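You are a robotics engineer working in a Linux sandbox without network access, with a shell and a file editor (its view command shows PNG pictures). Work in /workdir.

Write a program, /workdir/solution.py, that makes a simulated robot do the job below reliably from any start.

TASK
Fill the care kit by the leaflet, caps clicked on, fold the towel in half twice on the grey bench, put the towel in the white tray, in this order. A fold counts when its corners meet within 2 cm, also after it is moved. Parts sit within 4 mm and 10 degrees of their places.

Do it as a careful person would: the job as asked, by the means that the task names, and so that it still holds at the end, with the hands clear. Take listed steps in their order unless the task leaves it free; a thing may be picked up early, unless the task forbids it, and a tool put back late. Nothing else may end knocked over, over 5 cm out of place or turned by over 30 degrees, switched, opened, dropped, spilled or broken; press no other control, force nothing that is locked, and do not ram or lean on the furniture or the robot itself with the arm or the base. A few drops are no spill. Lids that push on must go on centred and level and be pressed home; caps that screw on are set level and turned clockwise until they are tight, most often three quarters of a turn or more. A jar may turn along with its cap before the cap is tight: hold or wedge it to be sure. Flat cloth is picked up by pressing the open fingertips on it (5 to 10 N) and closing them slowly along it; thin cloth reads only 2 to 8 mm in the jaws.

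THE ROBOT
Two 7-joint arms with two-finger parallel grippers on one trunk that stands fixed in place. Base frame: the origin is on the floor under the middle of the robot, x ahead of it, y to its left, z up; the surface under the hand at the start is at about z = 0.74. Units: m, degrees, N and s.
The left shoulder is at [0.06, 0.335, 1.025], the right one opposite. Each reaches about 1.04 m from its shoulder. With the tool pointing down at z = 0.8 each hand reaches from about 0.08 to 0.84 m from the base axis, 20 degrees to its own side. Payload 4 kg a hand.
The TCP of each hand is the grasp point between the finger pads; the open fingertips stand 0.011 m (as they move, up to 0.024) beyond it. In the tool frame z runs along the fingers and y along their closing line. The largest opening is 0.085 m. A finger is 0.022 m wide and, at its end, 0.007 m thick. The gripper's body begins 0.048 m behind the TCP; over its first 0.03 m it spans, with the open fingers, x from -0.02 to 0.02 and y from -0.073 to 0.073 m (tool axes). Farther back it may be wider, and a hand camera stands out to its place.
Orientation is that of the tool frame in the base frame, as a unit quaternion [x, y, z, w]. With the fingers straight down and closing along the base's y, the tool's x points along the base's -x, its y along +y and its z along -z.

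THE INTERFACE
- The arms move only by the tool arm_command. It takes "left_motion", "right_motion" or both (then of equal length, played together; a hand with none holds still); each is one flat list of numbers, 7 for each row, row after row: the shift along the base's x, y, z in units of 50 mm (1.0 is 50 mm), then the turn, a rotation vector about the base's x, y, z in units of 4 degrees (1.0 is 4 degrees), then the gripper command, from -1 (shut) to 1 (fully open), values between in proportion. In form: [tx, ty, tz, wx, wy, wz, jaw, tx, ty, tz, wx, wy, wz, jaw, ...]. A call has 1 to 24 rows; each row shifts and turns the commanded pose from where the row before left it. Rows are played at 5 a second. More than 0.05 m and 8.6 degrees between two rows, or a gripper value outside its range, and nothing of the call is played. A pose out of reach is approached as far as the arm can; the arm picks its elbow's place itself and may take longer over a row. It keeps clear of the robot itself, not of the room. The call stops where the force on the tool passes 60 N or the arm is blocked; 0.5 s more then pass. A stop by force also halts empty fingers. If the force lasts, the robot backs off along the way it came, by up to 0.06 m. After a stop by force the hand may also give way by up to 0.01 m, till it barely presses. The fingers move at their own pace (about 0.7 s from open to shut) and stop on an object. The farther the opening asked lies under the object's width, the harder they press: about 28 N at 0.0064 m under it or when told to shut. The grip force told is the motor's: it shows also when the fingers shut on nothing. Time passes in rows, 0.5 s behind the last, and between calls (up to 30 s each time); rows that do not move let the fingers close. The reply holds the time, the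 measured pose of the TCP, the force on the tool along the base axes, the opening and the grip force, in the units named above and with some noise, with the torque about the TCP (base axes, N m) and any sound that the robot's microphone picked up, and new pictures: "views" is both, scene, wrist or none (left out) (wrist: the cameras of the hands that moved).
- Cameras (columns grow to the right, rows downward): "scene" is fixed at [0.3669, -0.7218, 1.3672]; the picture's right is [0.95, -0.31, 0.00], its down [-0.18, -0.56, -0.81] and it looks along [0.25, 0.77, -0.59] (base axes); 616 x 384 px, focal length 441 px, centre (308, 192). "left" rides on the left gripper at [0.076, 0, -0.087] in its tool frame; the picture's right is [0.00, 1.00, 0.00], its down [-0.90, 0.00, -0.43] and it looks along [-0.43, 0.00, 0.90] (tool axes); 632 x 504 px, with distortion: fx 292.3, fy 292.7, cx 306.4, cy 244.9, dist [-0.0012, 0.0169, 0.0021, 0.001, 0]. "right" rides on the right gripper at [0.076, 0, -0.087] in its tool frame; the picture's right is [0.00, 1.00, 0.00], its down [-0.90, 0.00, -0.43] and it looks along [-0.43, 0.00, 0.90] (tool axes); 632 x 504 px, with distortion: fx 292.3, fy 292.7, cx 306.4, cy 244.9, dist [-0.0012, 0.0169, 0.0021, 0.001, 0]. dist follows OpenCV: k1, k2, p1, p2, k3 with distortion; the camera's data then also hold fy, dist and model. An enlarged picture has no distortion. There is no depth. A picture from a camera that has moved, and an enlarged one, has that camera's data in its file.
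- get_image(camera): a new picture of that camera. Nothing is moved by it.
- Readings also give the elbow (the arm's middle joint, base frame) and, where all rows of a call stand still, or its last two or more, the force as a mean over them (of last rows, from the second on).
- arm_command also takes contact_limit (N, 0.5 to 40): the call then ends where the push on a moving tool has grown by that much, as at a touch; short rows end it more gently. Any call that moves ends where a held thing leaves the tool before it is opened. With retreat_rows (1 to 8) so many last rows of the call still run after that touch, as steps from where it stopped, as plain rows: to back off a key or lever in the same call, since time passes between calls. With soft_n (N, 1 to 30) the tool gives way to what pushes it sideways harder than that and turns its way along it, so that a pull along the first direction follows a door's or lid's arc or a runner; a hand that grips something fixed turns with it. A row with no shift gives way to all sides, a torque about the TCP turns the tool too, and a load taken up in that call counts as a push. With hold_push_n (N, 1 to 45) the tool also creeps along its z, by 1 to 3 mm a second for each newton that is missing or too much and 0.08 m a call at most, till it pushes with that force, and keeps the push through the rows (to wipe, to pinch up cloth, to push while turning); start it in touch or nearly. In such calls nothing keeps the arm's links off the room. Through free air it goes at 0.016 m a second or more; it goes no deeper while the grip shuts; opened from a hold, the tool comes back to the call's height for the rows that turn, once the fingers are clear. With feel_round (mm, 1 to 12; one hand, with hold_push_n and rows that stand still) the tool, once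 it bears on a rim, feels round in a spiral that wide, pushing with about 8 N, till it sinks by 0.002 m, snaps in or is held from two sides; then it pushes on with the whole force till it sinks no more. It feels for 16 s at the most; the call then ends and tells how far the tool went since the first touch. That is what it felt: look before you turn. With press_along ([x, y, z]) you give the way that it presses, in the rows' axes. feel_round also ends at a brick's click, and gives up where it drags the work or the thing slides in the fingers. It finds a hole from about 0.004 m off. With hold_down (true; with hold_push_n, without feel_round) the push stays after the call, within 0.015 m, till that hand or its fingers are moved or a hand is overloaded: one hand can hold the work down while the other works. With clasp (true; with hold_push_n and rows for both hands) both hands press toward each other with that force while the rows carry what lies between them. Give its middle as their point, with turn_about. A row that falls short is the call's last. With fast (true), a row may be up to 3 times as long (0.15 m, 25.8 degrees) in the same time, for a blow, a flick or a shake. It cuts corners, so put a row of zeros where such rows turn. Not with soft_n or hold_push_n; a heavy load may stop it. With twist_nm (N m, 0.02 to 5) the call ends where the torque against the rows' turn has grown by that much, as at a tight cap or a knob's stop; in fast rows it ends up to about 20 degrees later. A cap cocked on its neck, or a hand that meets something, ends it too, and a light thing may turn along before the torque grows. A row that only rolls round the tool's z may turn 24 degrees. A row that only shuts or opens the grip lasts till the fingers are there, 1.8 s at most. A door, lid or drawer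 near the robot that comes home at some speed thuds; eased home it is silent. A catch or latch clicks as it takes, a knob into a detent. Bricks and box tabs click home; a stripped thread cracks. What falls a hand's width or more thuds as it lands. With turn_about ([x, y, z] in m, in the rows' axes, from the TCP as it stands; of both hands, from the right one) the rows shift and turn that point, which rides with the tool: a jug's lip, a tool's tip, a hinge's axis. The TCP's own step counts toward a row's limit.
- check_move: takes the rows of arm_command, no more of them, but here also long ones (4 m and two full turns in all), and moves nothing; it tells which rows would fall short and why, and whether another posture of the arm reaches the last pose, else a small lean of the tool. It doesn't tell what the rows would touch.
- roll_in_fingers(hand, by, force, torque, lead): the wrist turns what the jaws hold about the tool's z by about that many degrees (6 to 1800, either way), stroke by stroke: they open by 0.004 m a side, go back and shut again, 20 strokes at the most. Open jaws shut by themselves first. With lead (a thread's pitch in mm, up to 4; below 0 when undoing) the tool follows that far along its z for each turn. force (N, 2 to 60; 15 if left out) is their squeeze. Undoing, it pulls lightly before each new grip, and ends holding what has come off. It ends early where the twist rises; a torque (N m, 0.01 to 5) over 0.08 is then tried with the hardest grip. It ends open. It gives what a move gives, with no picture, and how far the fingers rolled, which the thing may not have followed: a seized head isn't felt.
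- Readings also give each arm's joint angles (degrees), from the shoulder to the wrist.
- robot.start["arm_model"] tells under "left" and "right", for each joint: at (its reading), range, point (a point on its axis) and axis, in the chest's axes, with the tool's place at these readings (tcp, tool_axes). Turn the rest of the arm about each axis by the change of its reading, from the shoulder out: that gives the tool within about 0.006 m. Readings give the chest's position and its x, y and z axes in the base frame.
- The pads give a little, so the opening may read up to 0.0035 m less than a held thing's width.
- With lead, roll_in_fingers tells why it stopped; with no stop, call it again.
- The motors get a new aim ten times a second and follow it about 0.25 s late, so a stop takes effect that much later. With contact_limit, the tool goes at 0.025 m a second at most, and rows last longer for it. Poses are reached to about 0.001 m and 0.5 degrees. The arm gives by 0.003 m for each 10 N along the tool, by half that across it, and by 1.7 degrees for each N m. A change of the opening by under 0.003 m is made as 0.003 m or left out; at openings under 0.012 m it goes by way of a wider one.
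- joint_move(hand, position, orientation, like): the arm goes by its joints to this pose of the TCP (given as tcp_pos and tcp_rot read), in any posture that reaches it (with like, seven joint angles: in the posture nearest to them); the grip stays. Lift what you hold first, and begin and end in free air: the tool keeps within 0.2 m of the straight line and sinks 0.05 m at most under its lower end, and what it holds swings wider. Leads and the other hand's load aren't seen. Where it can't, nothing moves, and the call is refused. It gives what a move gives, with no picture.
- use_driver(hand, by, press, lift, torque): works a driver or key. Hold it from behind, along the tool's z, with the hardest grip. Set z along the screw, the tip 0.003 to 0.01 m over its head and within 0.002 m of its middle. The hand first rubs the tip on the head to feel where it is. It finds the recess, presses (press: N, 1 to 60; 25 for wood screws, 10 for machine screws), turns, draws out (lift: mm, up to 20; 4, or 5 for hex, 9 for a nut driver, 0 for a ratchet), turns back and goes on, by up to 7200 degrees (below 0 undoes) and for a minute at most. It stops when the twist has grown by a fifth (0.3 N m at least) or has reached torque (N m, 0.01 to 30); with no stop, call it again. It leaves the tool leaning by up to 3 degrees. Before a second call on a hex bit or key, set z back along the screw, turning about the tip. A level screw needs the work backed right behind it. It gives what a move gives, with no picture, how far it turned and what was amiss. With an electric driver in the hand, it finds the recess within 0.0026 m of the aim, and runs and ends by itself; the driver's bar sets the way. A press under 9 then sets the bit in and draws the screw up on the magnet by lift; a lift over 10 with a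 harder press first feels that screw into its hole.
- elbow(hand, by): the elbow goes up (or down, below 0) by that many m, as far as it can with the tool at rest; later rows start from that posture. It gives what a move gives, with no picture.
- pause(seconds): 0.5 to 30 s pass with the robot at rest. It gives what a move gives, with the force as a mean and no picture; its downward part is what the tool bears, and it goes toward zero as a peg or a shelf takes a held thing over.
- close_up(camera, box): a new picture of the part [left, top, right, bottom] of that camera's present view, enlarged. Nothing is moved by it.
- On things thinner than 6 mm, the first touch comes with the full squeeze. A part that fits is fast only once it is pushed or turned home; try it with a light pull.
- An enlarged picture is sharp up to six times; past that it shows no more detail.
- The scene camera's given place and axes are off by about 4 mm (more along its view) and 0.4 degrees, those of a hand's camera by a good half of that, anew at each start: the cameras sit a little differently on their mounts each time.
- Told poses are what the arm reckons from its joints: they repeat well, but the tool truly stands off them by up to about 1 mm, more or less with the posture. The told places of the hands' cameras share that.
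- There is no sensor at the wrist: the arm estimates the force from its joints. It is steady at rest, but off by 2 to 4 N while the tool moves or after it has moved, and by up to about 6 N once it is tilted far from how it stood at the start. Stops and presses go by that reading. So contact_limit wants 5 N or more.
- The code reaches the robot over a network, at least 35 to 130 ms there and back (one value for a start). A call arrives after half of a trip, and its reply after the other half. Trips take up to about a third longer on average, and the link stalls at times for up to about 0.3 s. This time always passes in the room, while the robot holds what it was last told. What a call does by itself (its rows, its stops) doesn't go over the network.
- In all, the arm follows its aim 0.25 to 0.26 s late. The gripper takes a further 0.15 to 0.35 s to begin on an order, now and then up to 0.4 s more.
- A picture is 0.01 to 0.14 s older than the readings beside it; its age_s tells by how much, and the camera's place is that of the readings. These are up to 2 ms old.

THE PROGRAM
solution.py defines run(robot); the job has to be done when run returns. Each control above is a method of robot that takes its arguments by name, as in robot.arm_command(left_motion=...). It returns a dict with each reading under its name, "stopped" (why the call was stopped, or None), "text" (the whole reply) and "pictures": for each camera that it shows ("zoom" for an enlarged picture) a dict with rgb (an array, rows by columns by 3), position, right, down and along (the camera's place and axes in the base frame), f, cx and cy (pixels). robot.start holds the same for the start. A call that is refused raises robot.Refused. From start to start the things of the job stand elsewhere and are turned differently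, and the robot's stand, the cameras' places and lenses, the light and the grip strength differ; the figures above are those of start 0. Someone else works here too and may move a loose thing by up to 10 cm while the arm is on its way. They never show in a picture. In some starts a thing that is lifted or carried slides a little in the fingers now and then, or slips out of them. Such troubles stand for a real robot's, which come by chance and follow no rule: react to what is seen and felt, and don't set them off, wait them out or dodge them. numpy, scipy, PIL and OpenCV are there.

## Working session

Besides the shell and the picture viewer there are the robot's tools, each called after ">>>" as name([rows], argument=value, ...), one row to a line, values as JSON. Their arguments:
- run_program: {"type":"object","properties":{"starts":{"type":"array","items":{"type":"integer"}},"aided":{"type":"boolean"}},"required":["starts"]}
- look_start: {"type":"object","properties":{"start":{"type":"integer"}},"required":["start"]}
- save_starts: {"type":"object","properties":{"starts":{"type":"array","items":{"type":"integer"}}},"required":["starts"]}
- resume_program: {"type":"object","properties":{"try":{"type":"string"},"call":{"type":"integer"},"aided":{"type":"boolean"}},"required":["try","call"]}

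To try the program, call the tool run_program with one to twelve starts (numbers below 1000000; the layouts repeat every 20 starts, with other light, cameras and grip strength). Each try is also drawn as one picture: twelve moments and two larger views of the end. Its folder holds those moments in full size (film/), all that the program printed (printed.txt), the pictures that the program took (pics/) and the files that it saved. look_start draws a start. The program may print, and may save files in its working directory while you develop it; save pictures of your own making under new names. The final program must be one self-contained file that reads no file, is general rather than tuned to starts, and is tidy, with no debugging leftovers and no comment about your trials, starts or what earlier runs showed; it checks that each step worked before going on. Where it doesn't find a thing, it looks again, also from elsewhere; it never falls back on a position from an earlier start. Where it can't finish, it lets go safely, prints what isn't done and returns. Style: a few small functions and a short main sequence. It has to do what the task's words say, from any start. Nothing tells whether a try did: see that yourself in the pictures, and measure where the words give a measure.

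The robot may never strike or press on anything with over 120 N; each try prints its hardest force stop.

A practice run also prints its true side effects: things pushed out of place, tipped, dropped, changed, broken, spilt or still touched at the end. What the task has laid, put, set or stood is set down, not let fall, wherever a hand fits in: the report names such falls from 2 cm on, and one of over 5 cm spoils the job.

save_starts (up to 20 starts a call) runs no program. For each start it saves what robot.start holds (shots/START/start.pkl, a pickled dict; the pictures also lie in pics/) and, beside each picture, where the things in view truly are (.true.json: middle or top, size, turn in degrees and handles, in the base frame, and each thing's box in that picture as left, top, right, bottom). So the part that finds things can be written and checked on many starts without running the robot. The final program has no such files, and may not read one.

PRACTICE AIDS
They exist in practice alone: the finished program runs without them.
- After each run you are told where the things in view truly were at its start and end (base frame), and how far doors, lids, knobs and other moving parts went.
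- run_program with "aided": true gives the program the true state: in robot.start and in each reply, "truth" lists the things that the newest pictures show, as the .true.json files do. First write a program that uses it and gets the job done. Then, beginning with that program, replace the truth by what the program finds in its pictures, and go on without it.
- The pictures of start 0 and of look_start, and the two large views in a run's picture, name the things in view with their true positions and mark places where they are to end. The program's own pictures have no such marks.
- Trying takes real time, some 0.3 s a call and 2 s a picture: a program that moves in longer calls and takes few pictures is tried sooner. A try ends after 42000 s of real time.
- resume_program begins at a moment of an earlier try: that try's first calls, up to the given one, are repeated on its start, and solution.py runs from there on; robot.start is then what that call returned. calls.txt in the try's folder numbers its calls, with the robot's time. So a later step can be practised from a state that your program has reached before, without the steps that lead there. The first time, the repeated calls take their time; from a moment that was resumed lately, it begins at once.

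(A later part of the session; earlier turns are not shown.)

```bash
cd /workdir && grep -n "def \|^class " old_src11/d_fold.py && sed -n '/^def laying_way/,/^class Towel/p' old_src11/d_fold.py && sed -n '/def second_fold/,$p' old_src11/d_fold.py; grep -n STACK_GRIP old_src11/*.py; cat t22.py; cat t11.py
```

```text
3:class Pinches:
7:    def __init__(self, centre, angle, span, end_centre):
18:    def point(self, hand, centre, angle):
22:    def leant(hand, xy, up, yaw, lean, opening):
28:    def poses(self, centre, angle, up, opening=0.0, tilt=(0.0, 0.0)):
35:    def hanging(self, x, y, up):
39:class Faces:
44:    def poses(self, centre, angle, up, turned):
50:    def hanging(self, x, y, up):
54:def laying_way(centre, angle):
63:class Towel:
64:    def __init__(self, arms):
70:    def view(self, target, distance, yaw, lean=9.0, off_axis=16.5, outward=None, **others):
76:    def survey_bench(self):
95:    def park(self, y):
104:    def shape(self, picture, centre, half):
110:    def shape_below(self, place, distance):
118:    def look(self, centre, room=0.0):
125:    def locate(self):
134:    def find(self, corner, reach):
143:    def sweep(self, poses, opening, sides):
153:    def press(self, poses, force):
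162:    def glide(self, *goals, speed=0.02, rest=0, **options):
175:    def gripping(self, hand):
178:    def carry(self, *goals, **options):
184:    def let_go(self, hands, opening):
191:    def withdraw(self, uppers, way=0.035, rise=0.003):
200:    def put_down(self):
213:    def push(self, stops, force):
223:    def take_left(self, x, layers):
228:        def under(out, up, tilt=FLAT):
243:    def take_layers(self, corner, layers, overhang, ahead):
255:    def take_right(self, corner):
263:        def round_tip(back, *shifts):
292:    def raised(self, hold, centre, angle):
298:    def approach(self, hold, centre, angle):
303:    def choose_grip(self, options, skip):
318:    def comb(self, hold):
332:    def lay_out(self, grip, hold):
354:    def spread(self):
377:    def bring_out(self):
400:    def take_edge(self, right):
420:    def first_fold(self, hold):
428:        def arc(turn):
448:    def second_fold(self, ahead=0.032):
460:        def arc(turn):
477:    def pick_folded(self, near):
484:    def hand_over(self):
504:    def lay_in(self, tray):
510:        def strain(way):
def laying_way(centre, angle):
    """Poses of the right hand, which holds the folded towel by its corners, from over a place till it lies there."""
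    diagonal = heading(angle + 45)
    end = Corner("right", centre - 0.098 * diagonal, angle).point(*STACK_GRIP)
    way = [easy_face_pose("right", end + 0.158 * along * diagonal, 0.017 + 0.147 * rise, angle + 45 * turned, 38 + 7 * turned, 90 * turned)
           for along, rise, turned in ((1.0, 1.8, 1.0), (1.0, 1.0, 1.0), (0.7, 0.8, 0.85), (0.4, 0.58, 0.55), (0.15, 0.3, 0.2), (0.0, 0.0, 0.0))]
    return [{"right": p} for p in way]


class Towel:
    def second_fold(self, ahead=0.032):
        """Push the left end over the bench's edge, grip it there and lay it onto the right end. Returns the corners' place."""
        arms = self.arms
        points, area = self.look(self.spot - 0.075 * X, 0.3)
        corners = quad(points)
        self.note("FOLD1")
        print("quad", (corners * 1000).round().tolist(), np.round(cv2.minAreaRect((points * 1000).astype(np.float32))[1]), round(area, 4))
        angle = bearing(corners[0] - corners[1]) - 90
        end = self.take_layers(Corner("left", self.find(Corner("left", corners[0], angle), 0.03).place, angle), 2, OVERHANG, ahead)
        self.note("left off")
        start, near = fingertip(arms.pose["left"])[:2], end - (TOWEL_SIDE - 0.008) * Y

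        def arc(turn):
            angle = bearing(end - near) - 90
            goal = Corner("right", near, angle).point(ahead, end[1] - start[1])
            return {"left": face_pose("left", start + (goal - start) * (1 - heading(turn)[0]) / 2, 0.014 + 0.105 * heading(turn)[1],
                                      angle * turn / 180, 0.0, np.clip(90 - turn, -40, FLAT))}

        for turns, reach in ((range(15, 106, 15), 0.06), ((120, 135, 150), 0.03)):
            self.carry(*map(arc, turns), rest=1, views="wrist")
            self.note("arc2")
            seen = tip_near(self.shape(arms.seen("left"), near, 0.16)[0], near, unit(X + Y), reach)
            near = seen.place + [0.002, 0.003] if seen else near
            self.note("stack", near)
        self.carry(arc(165), arc(180), speed=0.012, rest=1)
        self.note("over")
        self.withdraw({"left": -1.0})
        return near

    def pick_folded(self, near):
        """Turn the folded towel's corners out over the left edge, and take them with the left hand."""
        corners = self.find(Corner("right", near, 0.0), 0.03)
        self.note("FOLD2")
        self.take_layers(Corner("left", corners.place, corners.angle + 90), 4, 0.037, AHEAD)
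        self.note("left off")

    def hand_over(self):
        """Lift the folded towel, and pass it to the right hand, which takes it just below the left one."""
        arms = self.arms
        start, top = fingertip(arms.pose["left"])[:2], np.array([max(0.4, self.front + 0.12), self.left - 0.22])
        self.carry(*[{"left": face_pose("left", start + share * (top - start), up, 0.0, 0.0, tilt, roll)}
                     for share, up, tilt, roll in ((0.0, 0.02, FLAT, 0), (0.1, 0.08, 60, 20), (0.35, 0.19, 45, 70), (1.0, 0.29, 45, 90))], speed=0.03)
        grip = face_pose("right", top, 0.29, 0.0, 0.0, 45, 90)
        grip = changed(grip, rotation(grip).apply([0.017, 0.0, STACK_GRIP[1] - AHEAD]))
        arms.go("right", changed(grip, rotation(grip).apply(-0.07 * UP), opening=0.07), step=0.05)
        self.note("offered")
        arms.go("right", changed(grip, opening=0.07), step=0.02, rest=1)
        arms.go("right", grip, rest=1)
        self.note("both")
        if arms.width("right") < THICKNESS[4][0]:
            self.let_go(["right"], 0.07)
            raise Spoilt("the right hand did not get all layers")
        self.let_go(["left"], 0.03)
        arms.go("left", changed(arms.pose["left"], 0.08 * np.r_[Y, 0.0]))
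        self.note("passed")

    def lay_in(self, tray):
        """Lay the towel that hangs in the right hand into the tray's empty part, the hand clear of the foam's side."""
        arms, centre = self.arms, from_frame(tray, POCKET)
        easy = easy_yaw("right", centre)
        ways = [laying_way(centre, easy - 157 + wrap(tray[2] + side - easy + 157)) for side in (0, 90, -90)]

        def strain(way):
            poses = [goal["right"] for goal in way]
            return max(abs(stretch("right", p) - 0.48) for p in poses) + max(abs(p[3] - easy) for p in poses) / 1500

        print("ways", [round(strain(way), 2) for way in ways])
        way = next((way for way in sorted(ways, key=strain) if arms.reaches(*way) or print("   way", arms.checked[:300])), None)
        if way is None:
            raise Spoilt("the tray is out of reach")
        self.carry(way[0], speed=0.03, rest=2)
        self.note("overtray")
        self.carry(*way[1:], speed=0.018, rest=1)
        self.note("laid")
        self.withdraw({"right": -1.0}, 0.045, 0.01)
old_src11/c_towel.py:13:STACK_GRIP = (0.051, 0.036)
old_src11/d_fold.py:57:    end = Corner("right", centre - 0.098 * diagonal, angle).point(*STACK_GRIP)
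old_src11/d_fold.py:491:        grip = changed(grip, rotation(grip).apply([0.017, 0.0, STACK_GRIP[1] - AHEAD]))
import json,re,pickle,numpy as np,kin,dev,glob
from sol import *
for s in (140,147,150,152):
    d=f'runs/050_start{s}'; J=[json.loads(l) for l in open(d+'/joints.jsonl')]
    st=pickle.load(open(f'shots/{s%20}/start.pkl','rb')); A=kin.Arm(st,'left')
    if s==140: print(np.degrees(A.lim).round())
    t=[float(m[1]) for l in open(d+'/log.txt') if (m:=re.match(r'under.*?\s+t([\d.]+) real',l))][1]
    r=[r['left'] for r in J if r['t']<=t+0.1 and 'left' in r][-1]; print(s,r['p'],r['j'],r['e'])
    q=np.radians(r['j']); bx,by=dev.BENCH[s%20]; left=by+0.6425
    for x in (r['p'][0],):
      for tilt in (72,80,90,100,110,120,130):
        p=face_pose('left',np.array([x,left+0.004]),-0.035,0.0,0.06,tilt)
        q,e=A.ik(p[:3],rotation(p),q); P=A.fk(q)[2]
        print('   ',tilt,np.degrees(q).round().tolist(),round(e,4),round(stretch('left',p),3),'elbow',P[3].round(2),'wrist',P[5].round(2))
import numpy as np, sol, dev
from sol import *
from truth import things
def hand_points(p):
    R=rotation(p); pts=[]
    for z,r in((-0.05,0.04),(-0.09,0.05),(-0.14,0.05),(-0.2,0.05),(-0.26,0.05),(-0.31,0.06)):
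        pts+=[(r*np.cos(a),r*np.sin(a),z) for a in np.arange(0,6.28,0.5)]
    pts+=[(0.1,y,z) for y in(-0.045,0.045) for z in(-0.08,-0.12)]+[(x,y,-0.05) for x in(-.02,.02) for y in(-.06,.06)]
    return p[:3]+R.apply(pts)
for s in range(20):
    T=things(s); tr=T['white tray']; bx,by=dev.BENCH[s]
    lf=T.get('care kit leaflet',dict(centre=[bx+0.125,by+0.115],yaw=-90))
    # tray frame: find by the swab tube
    best=None
    for yaw in (tr['yaw'],tr['yaw']+180):
        f=np.r_[tr['centre'][:2],yaw]; q=to_frame(f,T['blue mist cap']['centre'])
        if q[1]<0: tray=f
    centre=from_frame(tray,POCKET); easy=easy_yaw('right',centre)
    out=[]
    for side in (0,90,-90):
        a=easy-157+wrap(tray[2]+side-easy+157)
        way=[g['right'] for g in laying_way(centre,a)]
        L=[stretch('right',p) for p in way]
        pts=np.vstack([hand_points(p) for p in way])
        q=to_frame(np.r_[lf['centre'][:2],lf['yaw']+90],pts)
        gap=(-0.0965+(pts[:,2]-0.74)*0.193/0.265-q[:,0])*0.81
        gap=np.where((np.abs(q[:,1])<0.23)&(pts[:,2]<1.02),gap,1).min()
        strain=max(abs(l-0.48) for l in L)+max(abs(p[3]-easy) for p in way)/1500
        out.append((round(strain,2),f"a{a:5.0f} L{min(L):.2f}-{max(L):.2f} yaw{min(p[3] for p in way)-easy:4.0f}..{max(p[3] for p in way)-easy:4.0f} gap{gap*1000:5.0f} xmin{pts[:,0].min():.2f}"))
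    print(s,centre.round(2),' | '.join(f"{a:.2f} {b}" for a,b in sorted(out)[:2]))
```

```bash
cd /workdir && head -c 29500 src/b_kit.py; echo; echo ......; tail -c +29501 src/b_kit.py | wc
```

```text
# ---------------------------------------------------------------- the kit

FLOOR_Z = BENCH_Z + 0.004
RIM_Z = BENCH_Z + 0.022
TRAY_HALF = np.array([0.100, 0.155])
FOAM_EDGE = 0.0422
INSIDE = TRAY_HALF - 0.0025
HOLE_Z = FLOOR_Z + 0.002
POCKET = np.array([0.0, (FOAM_EDGE - INSIDE[1]) / 2])
CLEAR_Z = FLOOR_Z + 0.108
HOVER_Z = CLEAR_Z + 0.025
JAW_PLAY = 0.014
HUES = {"red": 2, "orange": 28, "yellow": 50, "green": 124, "blue": -141, "purple": -87}


class Part:
    """A round part. Its shape is a list of rings (height, radius, colour up to the next ring), in mm.
    It goes into the foam hole at hole, in the tray's frame, or onto the part named by onto."""

    def __init__(self, name, shape, grip, hole=None, onto=None, seat=0.0):
        self.name, self.onto = name, onto
        self.rings = np.array([ring[:2] for ring in shape]) / 1000
        self.colours = [ring[2] for ring in shape]
        self.mark = next(colour for colour in self.colours if colour in HUES)
        self.height = self.rings[-1, 0]
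        self.grip, self.seat = grip / 1000, seat / 1000
        self.width = 2 * self.radius(self.grip)
        self.hole = None if hole is None else np.array(hole) / 1000

    def radius(self, above):
        """The largest radius from a height upward."""
        z, r = self.rings.T
        return max(np.interp(above, z, r), r[z >= above].max(initial=0.0)) if above < self.height else 0.0


def cap_shape(radius, height, colour):
    return [(0, radius, colour), (height - 1.3, radius, colour), (height, radius - 1.3, colour)]


PARTS = [
    Part("mist bottle", [(0, 15, "white"), (20, 15, "blue"), (46, 15, "white"), (50, 15, "white"), (55, 9.3, "white"),
                         (63, 9, "white"), (64, 6, "white"), (74, 5.6, "white")], 27, hole=(-64, 124.2)),
    Part("blower", [(0, 17.5, "black"), (20, 17.5, "black"), (30, 20.7, "black"), (40, 21, "black"), (50, 18.5, "black"),
                    (58, 12.5, "black"), (63, 6, "red"), (92, 2, "red")], 30, hole=(0, 123.7)),
    Part("dropper", [(0, 11.5, "white"), (20, 11.5, "green"), (38, 11.5, "white"), (40, 11.5, "white"), (44, 6.5, "white"),
                     (50, 6.3, "white"), (53, 3.2, "white"), (60, 1.7, "white")], 22, hole=(64, 123.8)),
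    Part("swab tube", [(0, 13, "yellow"), (24, 13, "yellow"), (52, 13, "white"), (62, 13, "white")], 32, hole=(64, 70.3)),
    Part("brush", [(0, 10, "purple"), (34, 10, "purple"), (36, 7.7, "white"), (42.5, 7.5, "white"), (43, 5.7, "black"),
                   (51, 6.4, "black"), (58, 4.2, "black")], 21, hole=(0, 68.3)),
    Part("grease pot", [(0, 16, "white"), (16, 16, "orange"), (25, 16, "white"), (27, 16, "white"), (28, 13.5, "white"),
                        (34, 13.3, "white")], 19, hole=(-64, 70.4)),
    Part("purple cap", cap_shape(10, 26, "purple"), 8, onto="brush", seat=36),
    Part("orange lid", cap_shape(16.5, 11, "orange"), 2.5, onto="grease pot", seat=28),
    Part("green cap", cap_shape(9, 20, "green"), 5, onto="dropper", seat=44),
    Part("blue cap", cap_shape(12, 24, "blue"), 7, onto="mist bottle", seat=54),
]
PART = {part.name: part for part in PARTS}


def foam_template(yaw, cell):
    """The foam with its holes and a margin round it, as a plan."""
    middle = (FOAM_EDGE + INSIDE[1]) / 2
    xy = to_frame(np.array([0.0, 0.0, yaw]), Plan((0, 0), 0.13, cell, 0.0).points)
    beyond = (np.abs(xy) - [INSIDE[0], INSIDE[1] - middle]).max(axis=-1)
    image = np.where(beyond < 0, 1.0, -1.0) * (beyond < 0.018)
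    for part in PARTS:
        if part.hole is not None:
            image[np.linalg.norm(xy - part.hole + [0.0, middle], axis=-1) < part.rings[0, 1]] = 0.0
    return image.astype(np.float32), middle


def tray_edges(tray, camera):
    """The steps from dark to light at the rim and the foam."""
    xs, ys = np.linspace(-0.085, 0.085, 30), np.linspace(-0.14, 0.14, 50)
    foam_z = FLOOR_Z if to_frame(tray, camera)[1] < FOAM_EDGE else RIM_Z
    return ([(side * INSIDE[0], y, RIM_Z, side, 0) for side in (-1, 1) for y in ys]
            + [(x, side * INSIDE[1], RIM_Z, 0, side) for side in (-1, 1) for x in xs]
            + [(x, FOAM_EDGE, foam_z, 0, -1) for x in xs])


def find_tray(picture):
    """The tray's (x, y, yaw) from its foam and rim, or None."""
    plan = Plan((0.55, -0.2), 0.7, 0.004, RIM_Z)
    rgb = balanced(picture, blur=1.5)
    foam = (np.abs(np.log(rgb[..., 2] / rgb[..., 0]) - 0.17) < 0.13) & (np.abs(rgb[..., 1] - 0.48) < 0.27)
    foam = plan.draw(picture, foam.astype(np.float32) - 0.4) * in_view(picture, project(picture, plan.points))
    guesses = []
    for yaw in range(0, 180, 4):
        template, middle = foam_template(yaw, plan.cell)
        fit = cv2.matchTemplate(foam, template / np.abs(template).sum(), cv2.TM_CCORR)
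        index = np.array(np.unravel_index(fit.argmax(), fit.shape)) + len(template) // 2
        guesses += [(fit.max(), (*plan.place(index) - middle * heading(y + 90), y)) for y in (yaw, yaw + 180)]
    fits = [fit_edges(tray_edges, [picture], np.array(tray), np.zeros(6), 0.012) for _, tray in sorted(guesses)[-4:]]
    tray, _, share = max(fits, key=lambda fit: fit[2])
    return tray if share > 0.6 else None


def colour_maps(picture):
    """For each colour's name, how much each pixel looks like it, from 0 to 1."""
    rgb = np.log(balanced(picture, blur=0.6))
    warm, lime = rgb[..., 0] - rgb[..., 1:].mean(axis=-1), 0.866 * (rgb[..., 1] - rgb[..., 2])
    hue = np.degrees(np.arctan2(lime, warm))
    vivid = np.clip((np.hypot(warm, lime) - 0.15) / 0.1, 0, 1)
    dark = np.clip((-0.75 - rgb.max(axis=-1)) / 0.3, 0, 1)
    maps = {name: vivid * np.exp(-(wrap(hue - own) / 18) ** 4) for name, own in HUES.items()}
    return dict(maps, black=dark, white=(1 - vivid) * (1 - dark))


def likeness(part, picture, feet):
    """For each foot place, how well the part's colours fit there (up to 1), and whether it is in view."""
    if "maps" not in picture:
        picture["maps"] = colour_maps(picture)
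    maps = picture["maps"]
    sight = picture["position"] - feet - part.height / 2 * UP
    sight /= np.linalg.norm(sight, axis=1, keepdims=True)
    facing = np.arctan2(sight[:, 1], sight[:, 0])[:, None]

    def seen(colour, z, r, angles):
        turn = facing + np.radians(angles)
        points = feet[:, None] + np.stack([r * np.cos(turn), r * np.sin(turn), np.full(turn.shape, z)], axis=-1)
        return sample(maps[colour], project(picture, points)).mean(axis=1)

    sums = {colour: np.zeros((2, len(feet))) for colour in part.colours}
    rings = np.vstack([part.rings, [part.height, 0.0]])
    for colour, low, high in zip(part.colours, rings, rings[1:]):
        area = np.maximum((high - low)[0] * np.linalg.norm(sight[:, :2], axis=1) - (high - low)[1] * sight[:, 2], 0.0)
        for share in (0.25, 0.75):
            sums[colour] += [area * seen(colour, *(low + share * (high - low)), [-50, -20, 20, 50]), area]
    score = np.prod([(0.1 + 0.9 * total / (area + 1e-5)) ** (0.5 if colour == "white" else 1)
                     for colour, (total, area) in sums.items()], axis=0)
    z = part.rings[part.colours.index(part.mark), 0]
    around = seen(part.mark, z, part.radius(z) + 0.005, [-90, -45, 0, 45, 90]) * 0.7
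    around += seen(part.mark, part.height, part.radius(z) + 0.005, [-135, 135, 180]) * 0.3
    return score * (1 - around), in_view(picture, project(picture, feet + part.height / 2 * UP))


def edge_field(image, soft):
    """Edges as vectors of doubled direction, so that their polarity does not count."""
    image = cv2.GaussianBlur(image.astype(np.float32), (0, 0), 1.5)
    gy, gx = np.gradient(image, axis=(0, 1))
    field = np.stack([(gx * gx - gy * gy).sum(axis=-1), (2 * gx * gy).sum(axis=-1)], axis=-1)
    size = np.sqrt(np.linalg.norm(field, axis=-1, keepdims=True))
    return field / (size * (size + soft) + 1e-9)


def fit_part(part, picture, foot, axes=((1, 0, 0), (0, 1, 0)), reach=0.006):
    """The foot's place, shifted along two axes till the part's outline lies on the picture's edges,
    and how strong those edges are (up to 1)."""
    turn = np.radians(np.arange(0, 360, 7.5))
    hidden = RIM_Z - HOLE_Z if foot[2] == HOLE_Z else 0.0
    rings = np.array([at_height(r * np.stack([np.cos(turn), np.sin(turn)], axis=1), max(z, hidden)) for z, r in part.rings])
    middle = part.height * 0.6 * UP
    pixel = np.linalg.norm(foot + middle - picture["position"]) / picture["f"] / 3
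    for margin in (int(reach / pixel), 5):
        circles = project(picture, foot + rings)
        corner = np.floor(circles.min(axis=(0, 1))) - 4
        size = np.minimum(3 * (np.ceil(circles.max(axis=(0, 1))) + 4 - corner), 900).astype(int)
        drawing = np.zeros((size[1], size[0], 8), np.float32)
        for k, colour in enumerate(part.colours):
            hull = cv2.convexHull(np.round(((circles[k:k + 2].reshape(-1, 2) - corner) * 3 - 0.5) * 16).astype(np.int32))
            drawing[cv2.fillConvexPoly(np.zeros(size[::-1], np.uint8), hull, 1, shift=4) > 0] = np.eye(8)[part.colours.index(colour)]
        template = edge_field(drawing, 1.0)
        grid = (np.moveaxis(np.indices(size + 2 * margin), 0, -1).transpose(1, 0, 2) - margin + 0.5) / 3 + corner
        fit = cv2.matchTemplate(edge_field(sample(np.sqrt(picture["rgb"].astype(np.float32)), grid), 0.25), template, cv2.TM_CCORR)
        peak = np.array(np.unravel_index(fit.argmax(), fit.shape))
        near = np.linalg.norm(np.moveaxis(np.indices(fit.shape), 0, -1) - peak, axis=-1) < 4
        shift = (np.array(ndimage.center_of_mass(near * np.maximum(fit - 0.85 * fit.max(), 1e-9)))[::-1] - margin) / 3
        slopes = (project(picture, foot + middle + 0.001 * np.array(axes)) - project(picture, foot + middle)) / 0.001
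        foot = foot + np.linalg.solve(slopes.T, shift) @ np.array(axes)
    return foot, fit.max() / np.linalg.norm(template, axis=-1).sum()


def find_part(part, pictures, tray, others):
    """Where the part stands in or round the tray, clear of the other parts' feet, or None."""
    feet = Plan(tray[:2], 0.29, 0.003, BENCH_Z).points.reshape(-1, 3)
    within = to_frame(tray, feet)
    feet[:, 2] = np.select([(np.abs(within) > TRAY_HALF).any(axis=1), within[:, 1] < FOAM_EDGE], [BENCH_Z, FLOOR_Z], RIM_Z)
    if part.hole is not None:
        feet[np.linalg.norm(within - part.hole, axis=1) < 0.004, 2] = HOLE_Z
    for foot in others:
        feet = feet[np.linalg.norm(feet[:, :2] - foot[:2], axis=1) > part.width / 2 + 0.008]
    scores, seen = np.transpose([np.hstack([likeness(part, picture, some) for some in np.array_split(feet, 3)])
                                 for picture in pictures], (1, 0, 2))
    score = np.sort(scores * seen, axis=0)[-2:].mean(axis=0)
    found = []
    for _ in range(3):
        k = score.argmax()
        fits = [fit_part(part, picture, feet[k]) for picture, visible in zip(pictures, seen[:, k]) if visible]
        if fits:
            foot, edges = max(fits, key=lambda fit: fit[1])
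            found.append((score[k] * edges ** 2, foot))
        score[np.linalg.norm(feet - feet[k], axis=1) < 0.015] = 0.0
    worth, foot = max(found, key=lambda f: f[0], default=(0.0, None))
    print("  found", part.name, [round(float(f[0]), 3) for f in found])
    return foot if worth > 0.03 else None


def see_part(part, picture, foot, **options):
    """The foot's exact place if the part stands about there, else None."""
    foot, edges = fit_part(part, picture, foot, **options)
    like, visible = likeness(part, picture, foot[None])
    print("  see", part.name, round(float(edges), 2), round(float(like[0]), 2))
    return foot if edges > 0.25 and like[0] > 0.15 else None


def grip_pose(part, foot, yaw, tilt):
    """The pose that grips a standing part, with the hand tilted toward its camera by tilt degrees."""
    p = pose(foot, yaw, tilt * heading(yaw), part.width + JAW_PLAY)
    low_corner = 0.011 * abs(np.sin(np.radians(tilt)))
    return changed(p, (part.grip + low_corner) * UP - finger_length(part.width) * rotation(p).apply(UP))


def hand_gaps(xy, grip, opening, posts):
    """For each box of a hand turned as in grip: how far above the fingertips it begins, and its level
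    distance to each post (x, y, top, radius) when the fingertips stand at xy."""
    half, axes = opening / 2, np.array([-heading(grip[3]), heading(grip[3] + 90)])
    slope = np.sin(np.radians(-grip[4:6] @ axes[0]))
    d = (posts[:, :2] - xy[..., None, :2]) @ axes.T
    for rise, out, *size in ((0.0, 0.0, 0.011, half + 0.008), (0.022, 0.0, 0.014, half + 0.018), (0.036, 0.0, 0.02, half + 0.031),
                             (0.06, 0.0, 0.02, 0.068), (0.078, 0.0, 0.05, 0.068), (0.078, 0.06, 0.05, 0.068)):
        beyond = np.abs(d - [out + (rise + 0.01) * slope, 0.0]) - size
        yield rise - out * slope - (size[0] - 0.011) * abs(slope), np.linalg.norm(np.maximum(beyond, 0.0), axis=-1) - posts[:, 3]


def low_route(part, hand, grip, source, target, posts):
    """Places for a held part's foot that lead from over source, where the hand's pose is grip,
    to over target as low as the posts allow."""
    plan = Plan((source + target) / 2, np.linalg.norm(source - target) / 2 + 0.03, 0.005, source[2])
    reach = np.linalg.norm(plan.points[..., None, :2] - posts[:, :2], axis=-1) - posts[:, 3] - part.radius(0.0)
    needed = np.max([np.where(gap < 0.009, posts[:, 2] - rise - part.grip, RIM_Z).max(axis=-1, initial=RIM_Z)
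                     for rise, gap in [(-part.grip, reach), *hand_gaps(plan.points, grip, part.width, posts)]], axis=0) + 0.006
    length = stretch(hand, grip, at_height(plan.points, needed) - source)
    awkward = (length < ARM_FOLDED) | (length > ARM_REACH)
    corners = plan.points[::2, ::2].reshape(-1, 3)[:, :2]
    heights, costs = [], 0.0
    for end in (source, target):
        cells = tuple(np.moveaxis(np.round(plan.index(np.linspace(end[:2], corners, 50))).astype(int), -1, 0))
        heights.append(needed[cells].max(axis=0))
        costs += (np.linalg.norm(corners - end[:2], axis=1) + 0.02) * (heights[-1] - FLOOR_Z) + awkward[cells].sum(axis=0)
    k = np.argmin(costs)
    return [at_height(xy, z[k]) for xy, z in zip((source, corners[k], corners[k], target), np.repeat(heights, 2, axis=0))]


class Kit:
    """Fills the kit with the right hand."""

    def __init__(self, arms):
        self.arms, self.hand = arms, "right"
        self.tray = None
        self.loose = {}
        self.placed = {}
        self.grip, self.offset = None, np.zeros(3)
        self.skews = itertools.cycle([0, 20, -20])

    def go(self, *poses, **options):
        return self.arms.go(self.hand, *[within_reach(self.hand, p) for p in poses], **options)

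    def look(self, *poses, **options):
        """Move, and return the hand's picture from there."""
        self.go(*poses, rest=1, views="wrist", **options)
        return self.arms.seen(self.hand)

    def rise(self, z):
        here = self.arms.pose[self.hand]
        if here[2] < z - 0.01:
            self.go(changed(here, z=min(here[2] + 0.04, z)), changed(here, z=z), step=0.03)

    def views_round(self, tray, distance):
        """Pictures of a place from three sides, then of both ends of the tray from low down."""
        hand, opening = self.hand, self.arms.pose[self.hand][6]
        yaws = easy_yaw(hand, tray) + np.array([-95, 0, 95]) + next(self.skews)
        if self.arms.pose[hand][3] > yaws[1]:
            yaws = yaws[::-1]
        poses = [view_pose(hand, at_height(from_frame(tray, [0.0, y]), RIM_Z), distance, yaw, lean, 16, opening)
                 for yaw, y, lean in zip(yaws, (0.0, -0.04, 0.0), (-10, -4, -10))]
        poses += [pose(at_height(from_frame(tray, [0.0, y]), HOVER_Z + distance - 0.3), yaw, opening=opening)
                  for yaw, y in ((yaws[2], -0.1), (yaws[2], 0.1), (yaws[1], 0.1))]
        self.rise(CLEAR_Z + 0.1)
        for p in poses:
            self.look(p, step=0.05)
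            yield self.arms.reply["pictures"][hand]

    def survey_tray(self):
        """Find the tray, and measure it and the camera's mounting in pictures from all round it."""
        pictures = list(self.arms.reply.get("pictures", {}).values())[::-1]
        searches = [np.array([x, y, 0.0]) for x, y in ((0.5, -0.3), (0.45, 0.0), (0.45, -0.55))]
        for _ in range(6):
            found = next((tray for tray in map(find_tray, pictures) if tray is not None), None)
            guess = self.tray if found is None else found
            if guess is None and not searches:
                break
            pictures = list(self.views_round(searches.pop(0), 0.42) if guess is None else self.views_round(guess, 0.32))
            self.tray = None
            if guess is not None:
                tray, mount, share = fit_edges(tray_edges, pictures, guess, self.arms.mount[self.hand], 0.012)
                print("survey", tray.round(4).tolist(), (mount * 1000).round(1), round(share, 2))
                if share > 0.7:
                    self.tray, self.arms.mount[self.hand] = tray, mount
                    return [remounted(picture, mount) for picture in pictures]
        raise Failed("the tray was not found")

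    def survey(self):
        """Find the tray and every part that is not yet in its place."""
        pictures = self.survey_tray()
        self.loose = {}
        for part in sorted(PARTS, key=lambda p: (p.name != "orange lid", p.onto is not None)):
            if part.name not in self.placed:
                foot = find_part(part, pictures, self.tray, self.feet().values())
                if foot is not None:
                    self.loose[part.name] = foot

    def feet(self):
        return dict(self.loose, **{name: at_height(from_frame(self.tray, p), p[2]) for name, p in self.placed.items()})

    def place_of(self, part):
        if part.onto:
            return self.feet()[part.onto] + part.seat * UP
        return at_height(from_frame(self.tray, part.hole), HOLE_Z)

    def follow_tray(self, picture):
        """Measure the tray anew. False if it is no longer where it was."""
        tray, _, share = fit_edges(tray_edges, [picture], self.tray, np.zeros(6), 0.005)
        print("  tray", ((tray - self.tray) * [1000, 1000, 1]).round(1), round(share, 2))
        if share > 0.5:
            self.tray = tray
        return share > 0.5

    def locate_tray(self):
        """Where the tray stands now. The hand comes back to where it waits."""
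        waiting = self.arms.pose[self.hand]
        view = view_pose(self.hand, at_height(self.tray, RIM_Z), 0.36, easy_yaw(self.hand, self.tray), -4, 16)
        if not self.follow_tray(self.look(view, step=0.05)):
            self.survey_tray()
            self.rise(waiting[2])
        self.go(waiting, step=0.05)
        return self.tray

    def posts(self, *without):
        """The parts as upright posts: x, y, top and radius."""
        return np.array([(*foot[:2], foot[2] + z, PART[name].radius(z - 0.005))
                         for name, foot in self.feet().items() if name not in without
                         for z in np.arange(PART[name].height, 0.0, -0.005)]).reshape(-1, 4)

    def choose_grip(self, part, source, target):
        """The yaw and tilt that reach both places and keep the hand clearest of the walls and the other parts."""
        wall = [(x, y) for x in np.linspace(-1, 1, 41) for y in (-1, 1, FOAM_EDGE / INSIDE[1])]
        wall += [(x, y) for x in (-1, 1) for y in np.linspace(-1, 1, 61)]
        posts = np.vstack([self.posts(part.name, part.onto), [(*xy, RIM_Z - 0.003, 0.0) for xy in from_frame(self.tray, wall * INSIDE)]])
        way = np.linspace(0.0, target - source, 6)
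        way = np.vstack([way, way + 0.08 * UP])
        choices = []
        for yaw in easy_yaw(self.hand, source) + np.arange(-120, 121, 4.0):
            for tilt in sorted(range(-21, 22, 3), key=abs):
                grip = grip_pose(part, source, yaw, tilt)
                length = stretch(self.hand, grip, way)
                strain = max(ARM_FOLDED + 0.006 - length.min(), length.max() + 0.004 - ARM_REACH, 0.0)
                if strain == 0.0:
                    break
            gap = min(gap[posts[:, 2] > foot[2] + part.grip + rise - 0.003].min(initial=0.012)
                      for foot in (source, target) for rise, gap in hand_gaps(foot, grip, grip[6], posts))
            choices.append((gap - 10 * strain - 3e-4 * abs(tilt) - 1e-5 * abs(yaw - self.arms.pose[self.hand][3]), yaw, tilt))
        print("  grip", np.round(max(choices), 4).tolist())
        return max(choices)[1:]

    def holds(self, part):
        return abs(self.arms.width(self.hand) - part.width) < 0.004

    def holding(self, foot):
        """The pose that has the held part's foot at a place."""
        return np.r_[foot - rotation(self.grip).apply(self.offset), self.grip[3:]]

    def pick(self, part):
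        """Look at the part from above and again between the fingers, then grip it. Returns its place."""
        foot = self.loose[part.name]
        turn = self.choose_grip(part, foot, self.place_of(part))
        self.rise(HOVER_Z)
        foot = see_part(part, self.look(changed(grip_pose(part, foot, *turn), z=HOVER_Z), step=0.05), foot)
        if foot is None:
            return None
        grip = grip_pose(part, foot, *turn)
        self.go(changed(grip, 0.05 * UP), step=0.03)
        picture = self.look(grip, step=0.01, contact_limit=10)
        foot = None if self.arms.reply["stopped"] else see_part(part, picture, foot, reach=0.004)
        if foot is None:
            return None
        self.grip = changed(grip, opening=part.width - 0.007)
        self.go(self.grip)
        self.offset = rotation(grip).inv().apply(foot - self.arms.position(self.hand)) * [1, 0, 1]
        return foot if self.holds(part) else None

    def carry(self, part, source, target):
        """Take the held part from over one place to over another. Returns the picture from there."""
        route = low_route(part, self.hand, self.holding(source), source, target, self.posts(part.name))
        print("  route", [round(float(p[2] - FLOOR_Z), 3) for p in route[1:3]])
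        return self.look(*map(self.holding, route), step=0.02)

    def aim(self, part, picture):
        """Where the held part's foot has to go, by the picture from just over its place; None if
        the part is askew in the fingers or the place is not there."""
        turn = rotation(self.arms.pose[self.hand])
        held = self.arms.position(self.hand) + turn.apply(self.offset)
        seen = see_part(part, picture, held, axes=(turn.apply([0, 1, 0]), UP), reach=0.01)
        if seen is None or not self.follow_tray(picture):
            return None
        target = self.place_of(part)
        if part.onto:
            base = see_part(PART[part.onto], picture, self.feet()[part.onto], reach=0.003)
            target = target if base is None else base + part.seat * UP
        print("  aim", (turn.inv().apply([seen - held, target - self.place_of(part)]) * 1000).round(1).tolist())
        self.note(part, target - seen)
        return target - (seen - held) * [1, 1, seen[2] < held[2] - 0.003]

    def note(self, part, shift):
        pass

    def lower(self, goal, force, step=0.004):
        """Go down to a touch. Returns how far above the goal that was."""
        self.go(changed(goal, -0.006 * UP), step=step, contact_limit=force)
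        return self.arms.position(self.hand)[2] - goal[2]

    def snapped(self):
        return "snap" in self.arms.reply["text"]

    def put(self, part, target):
        """Lower the held part into its hole or onto its neck. Returns whether it went home."""
        goal = self.holding(target)
        self.go(changed(goal, z=self.arms.pose[self.hand][2]))
        above = self.lower(goal, 7)
        print("  above", round(above, 4))
        if above > 0.006:
            self.go(self.arms.pose[self.hand], rest=2, hold_push_n=8, feel_round=4, press_along=[0.0, 0.0, -1.0])
            self.arms.sync(self.hand)
            print("  felt")
        if part.onto and not self.snapped():
            self.lower(changed(self.arms.pose[self.hand], z=goal[2] - 0.008), 15, 0.002)
        return self.snapped() or not part.onto

    def release(self, part):
        """Let go and go up. Returns the picture from there."""
        self.go(changed(self.arms.pose[self.hand], opening=part.width + JAW_PLAY))
        here = self.arms.pose[self.hand]
        return self.look(changed(here, 0.04 * UP), changed(here, z=HOVER_Z), step=0.03)

    def press(self, part):
        """Press a cap home with the shut fingertips. Returns whether it clicked."""
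        top = within_reach(self.hand, pose(self.place_of(part) + (part.height + finger_length(0.0)) * UP, self.grip[3], opening=0.0))
        top[:2] -= finger_length(0.0) * rotation(top).apply(UP)[:2]
        self.go(changed(top, z=HOVER_Z), rest=1)
        self.go(changed(top, 0.015 * UP), step=0.02)
        for force in (30, 40):
            self.lower(changed(top, -0.025 * UP), force, 0.003)
            if self.snapped():
                break
        clicked = self.snapped()
        self.rise(HOVER_Z)
        return clicked

    def fit(self, part):
        """One try at bringing a part to its place, checked by eye."""
        source = self.pick(part)
        if source is None:
            self.release(part)
            return False
        picture = self.carry(part, source, self.place_of(part))
        target = self.aim(part, picture) if self.holds(part) else None
        if target is None:
            if self.holds(part):
                self.carry(part, self.place_of(part), source)
                self.lower(self.holding(source), 7)
            self.release(part)
            return False
        del self.loose[part.name]
        home = self.put(part, target)
        picture = self.release(part)
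        self.follow_tray(picture)
        foot = see_part(part, picture, self.place_of(part))
        if foot is None or np.linalg.norm(foot - self.place_of(part)) > 0.004 or not (home or self.press(part)):
            return False
        self.placed[part.name] = np.r_[to_frame(self.tray, foot), foot[2]]
        return True

    def fill(self):
        self.survey()
        for part in PARTS:
            for _ in range(4):
                print(part.name)
                if part.name in self.loose and self.fit(part):
                    break
                self.survey()
            else:
                raise Failed(f"the {part.name} is not in its place")

......
      0       0       0
```

```bash
cd /workdir; cat k10.py; cat pe.py
```

```text
"""offline check of the first survey: k10.py RUN.. ; error of each part against the truth"""
import sys,glob,os,json,pickle,sol,kd
from sol import *
from dev import loadpic
sol.print=lambda *a:W.append(a) if a[0].startswith('  found') else None
def one(d):
    global W; W=[]
    s=int(d.split('start')[-1]); fs=sorted(glob.glob(d+'/pics/*_right.png'))[1:7]
    pics=[loadpic(f) for f in fs]; tray=next(t for t in map(find_tray,pics) if t is not None)
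    tray,mount,share=fit_edges(tray_edges,pics,tray,np.zeros(6),0.012)
    class A: pass
    k=Kit(A()); k.tray=tray; k.survey_tray=lambda:[remounted(p,mount) for p in pics[:N]]; k.survey()
    rel={n:(to_frame(tray,f)*1000).round().astype(int).tolist() for n,f in k.loose.items()}
    T={'mist bottle':(60,4),'blower':(-54,3),'dropper':(-60,-57),'swab tube':(7,4),'brush':(60,-58),'grease pot':(0,-58),'purple cap':(27,-114),'orange lid':(-20,-114),'green cap':(67,-114),'blue cap':(-67,-114)}
    bad=[n for n in T if n not in rel or np.linalg.norm(np.subtract(rel[n],T[n]))>6]
    return s,round(share,2),bad,' '.join(f"{w[1].split()[-1][:3]}{w[2][0]:.2f}/{max(w[2][1:],default=0):.2f}" for w in W).replace('0.','.')
N=int(sys.argv[1])
from multiprocessing import Pool
with Pool(2) as P:
    for r in P.imap(one,[d for run in sys.argv[2:] for d in sorted(glob.glob(f'runs/{run}_start*'))]): print(*r)
"""pair errors at the stages"""
import sys,glob,pickle,numpy as np,itertools
for d in sorted(glob.glob(f'runs/{sys.argv[1]}_start*')):
    out=[]; L=open(d+'/log.txt').read().split('\n'); k=0
    for i,l in enumerate(L):
        tag=l.split(' ')[0]
        if ' real' not in l or tag not in('off','landed','over','patted','laid','freed','unpinched','straddled','hung','END','ironed'): continue
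        try: c=np.array(eval(L[i+1].strip().split(']]')[0]+']]'))
        except Exception: continue
        if tag=='landed': k=1; continue
        if tag=='over': k=2
        if k==1:
            i=np.argsort(c[:,1]); a=lambda p:(lambda q:(c[q[1]]-c[q[0]]).round().astype(int).tolist())(sorted(p,key=lambda j:c[j,2]))
            out.append(f"F1 L{a(i[2:])} R{a(i[:2])}")
        elif k==2:
            m=max(np.linalg.norm(a-b) for a,b in itertools.combinations(c,2)); m2=max(np.linalg.norm((a-b)[:2]) for a,b in itertools.combinations(c,2))
            out.append(f"{tag[:5]} {m:.0f}/{m2:.0f}")
    print(d.split('_start')[-1],' | '.join(out).replace(', ',','))
```

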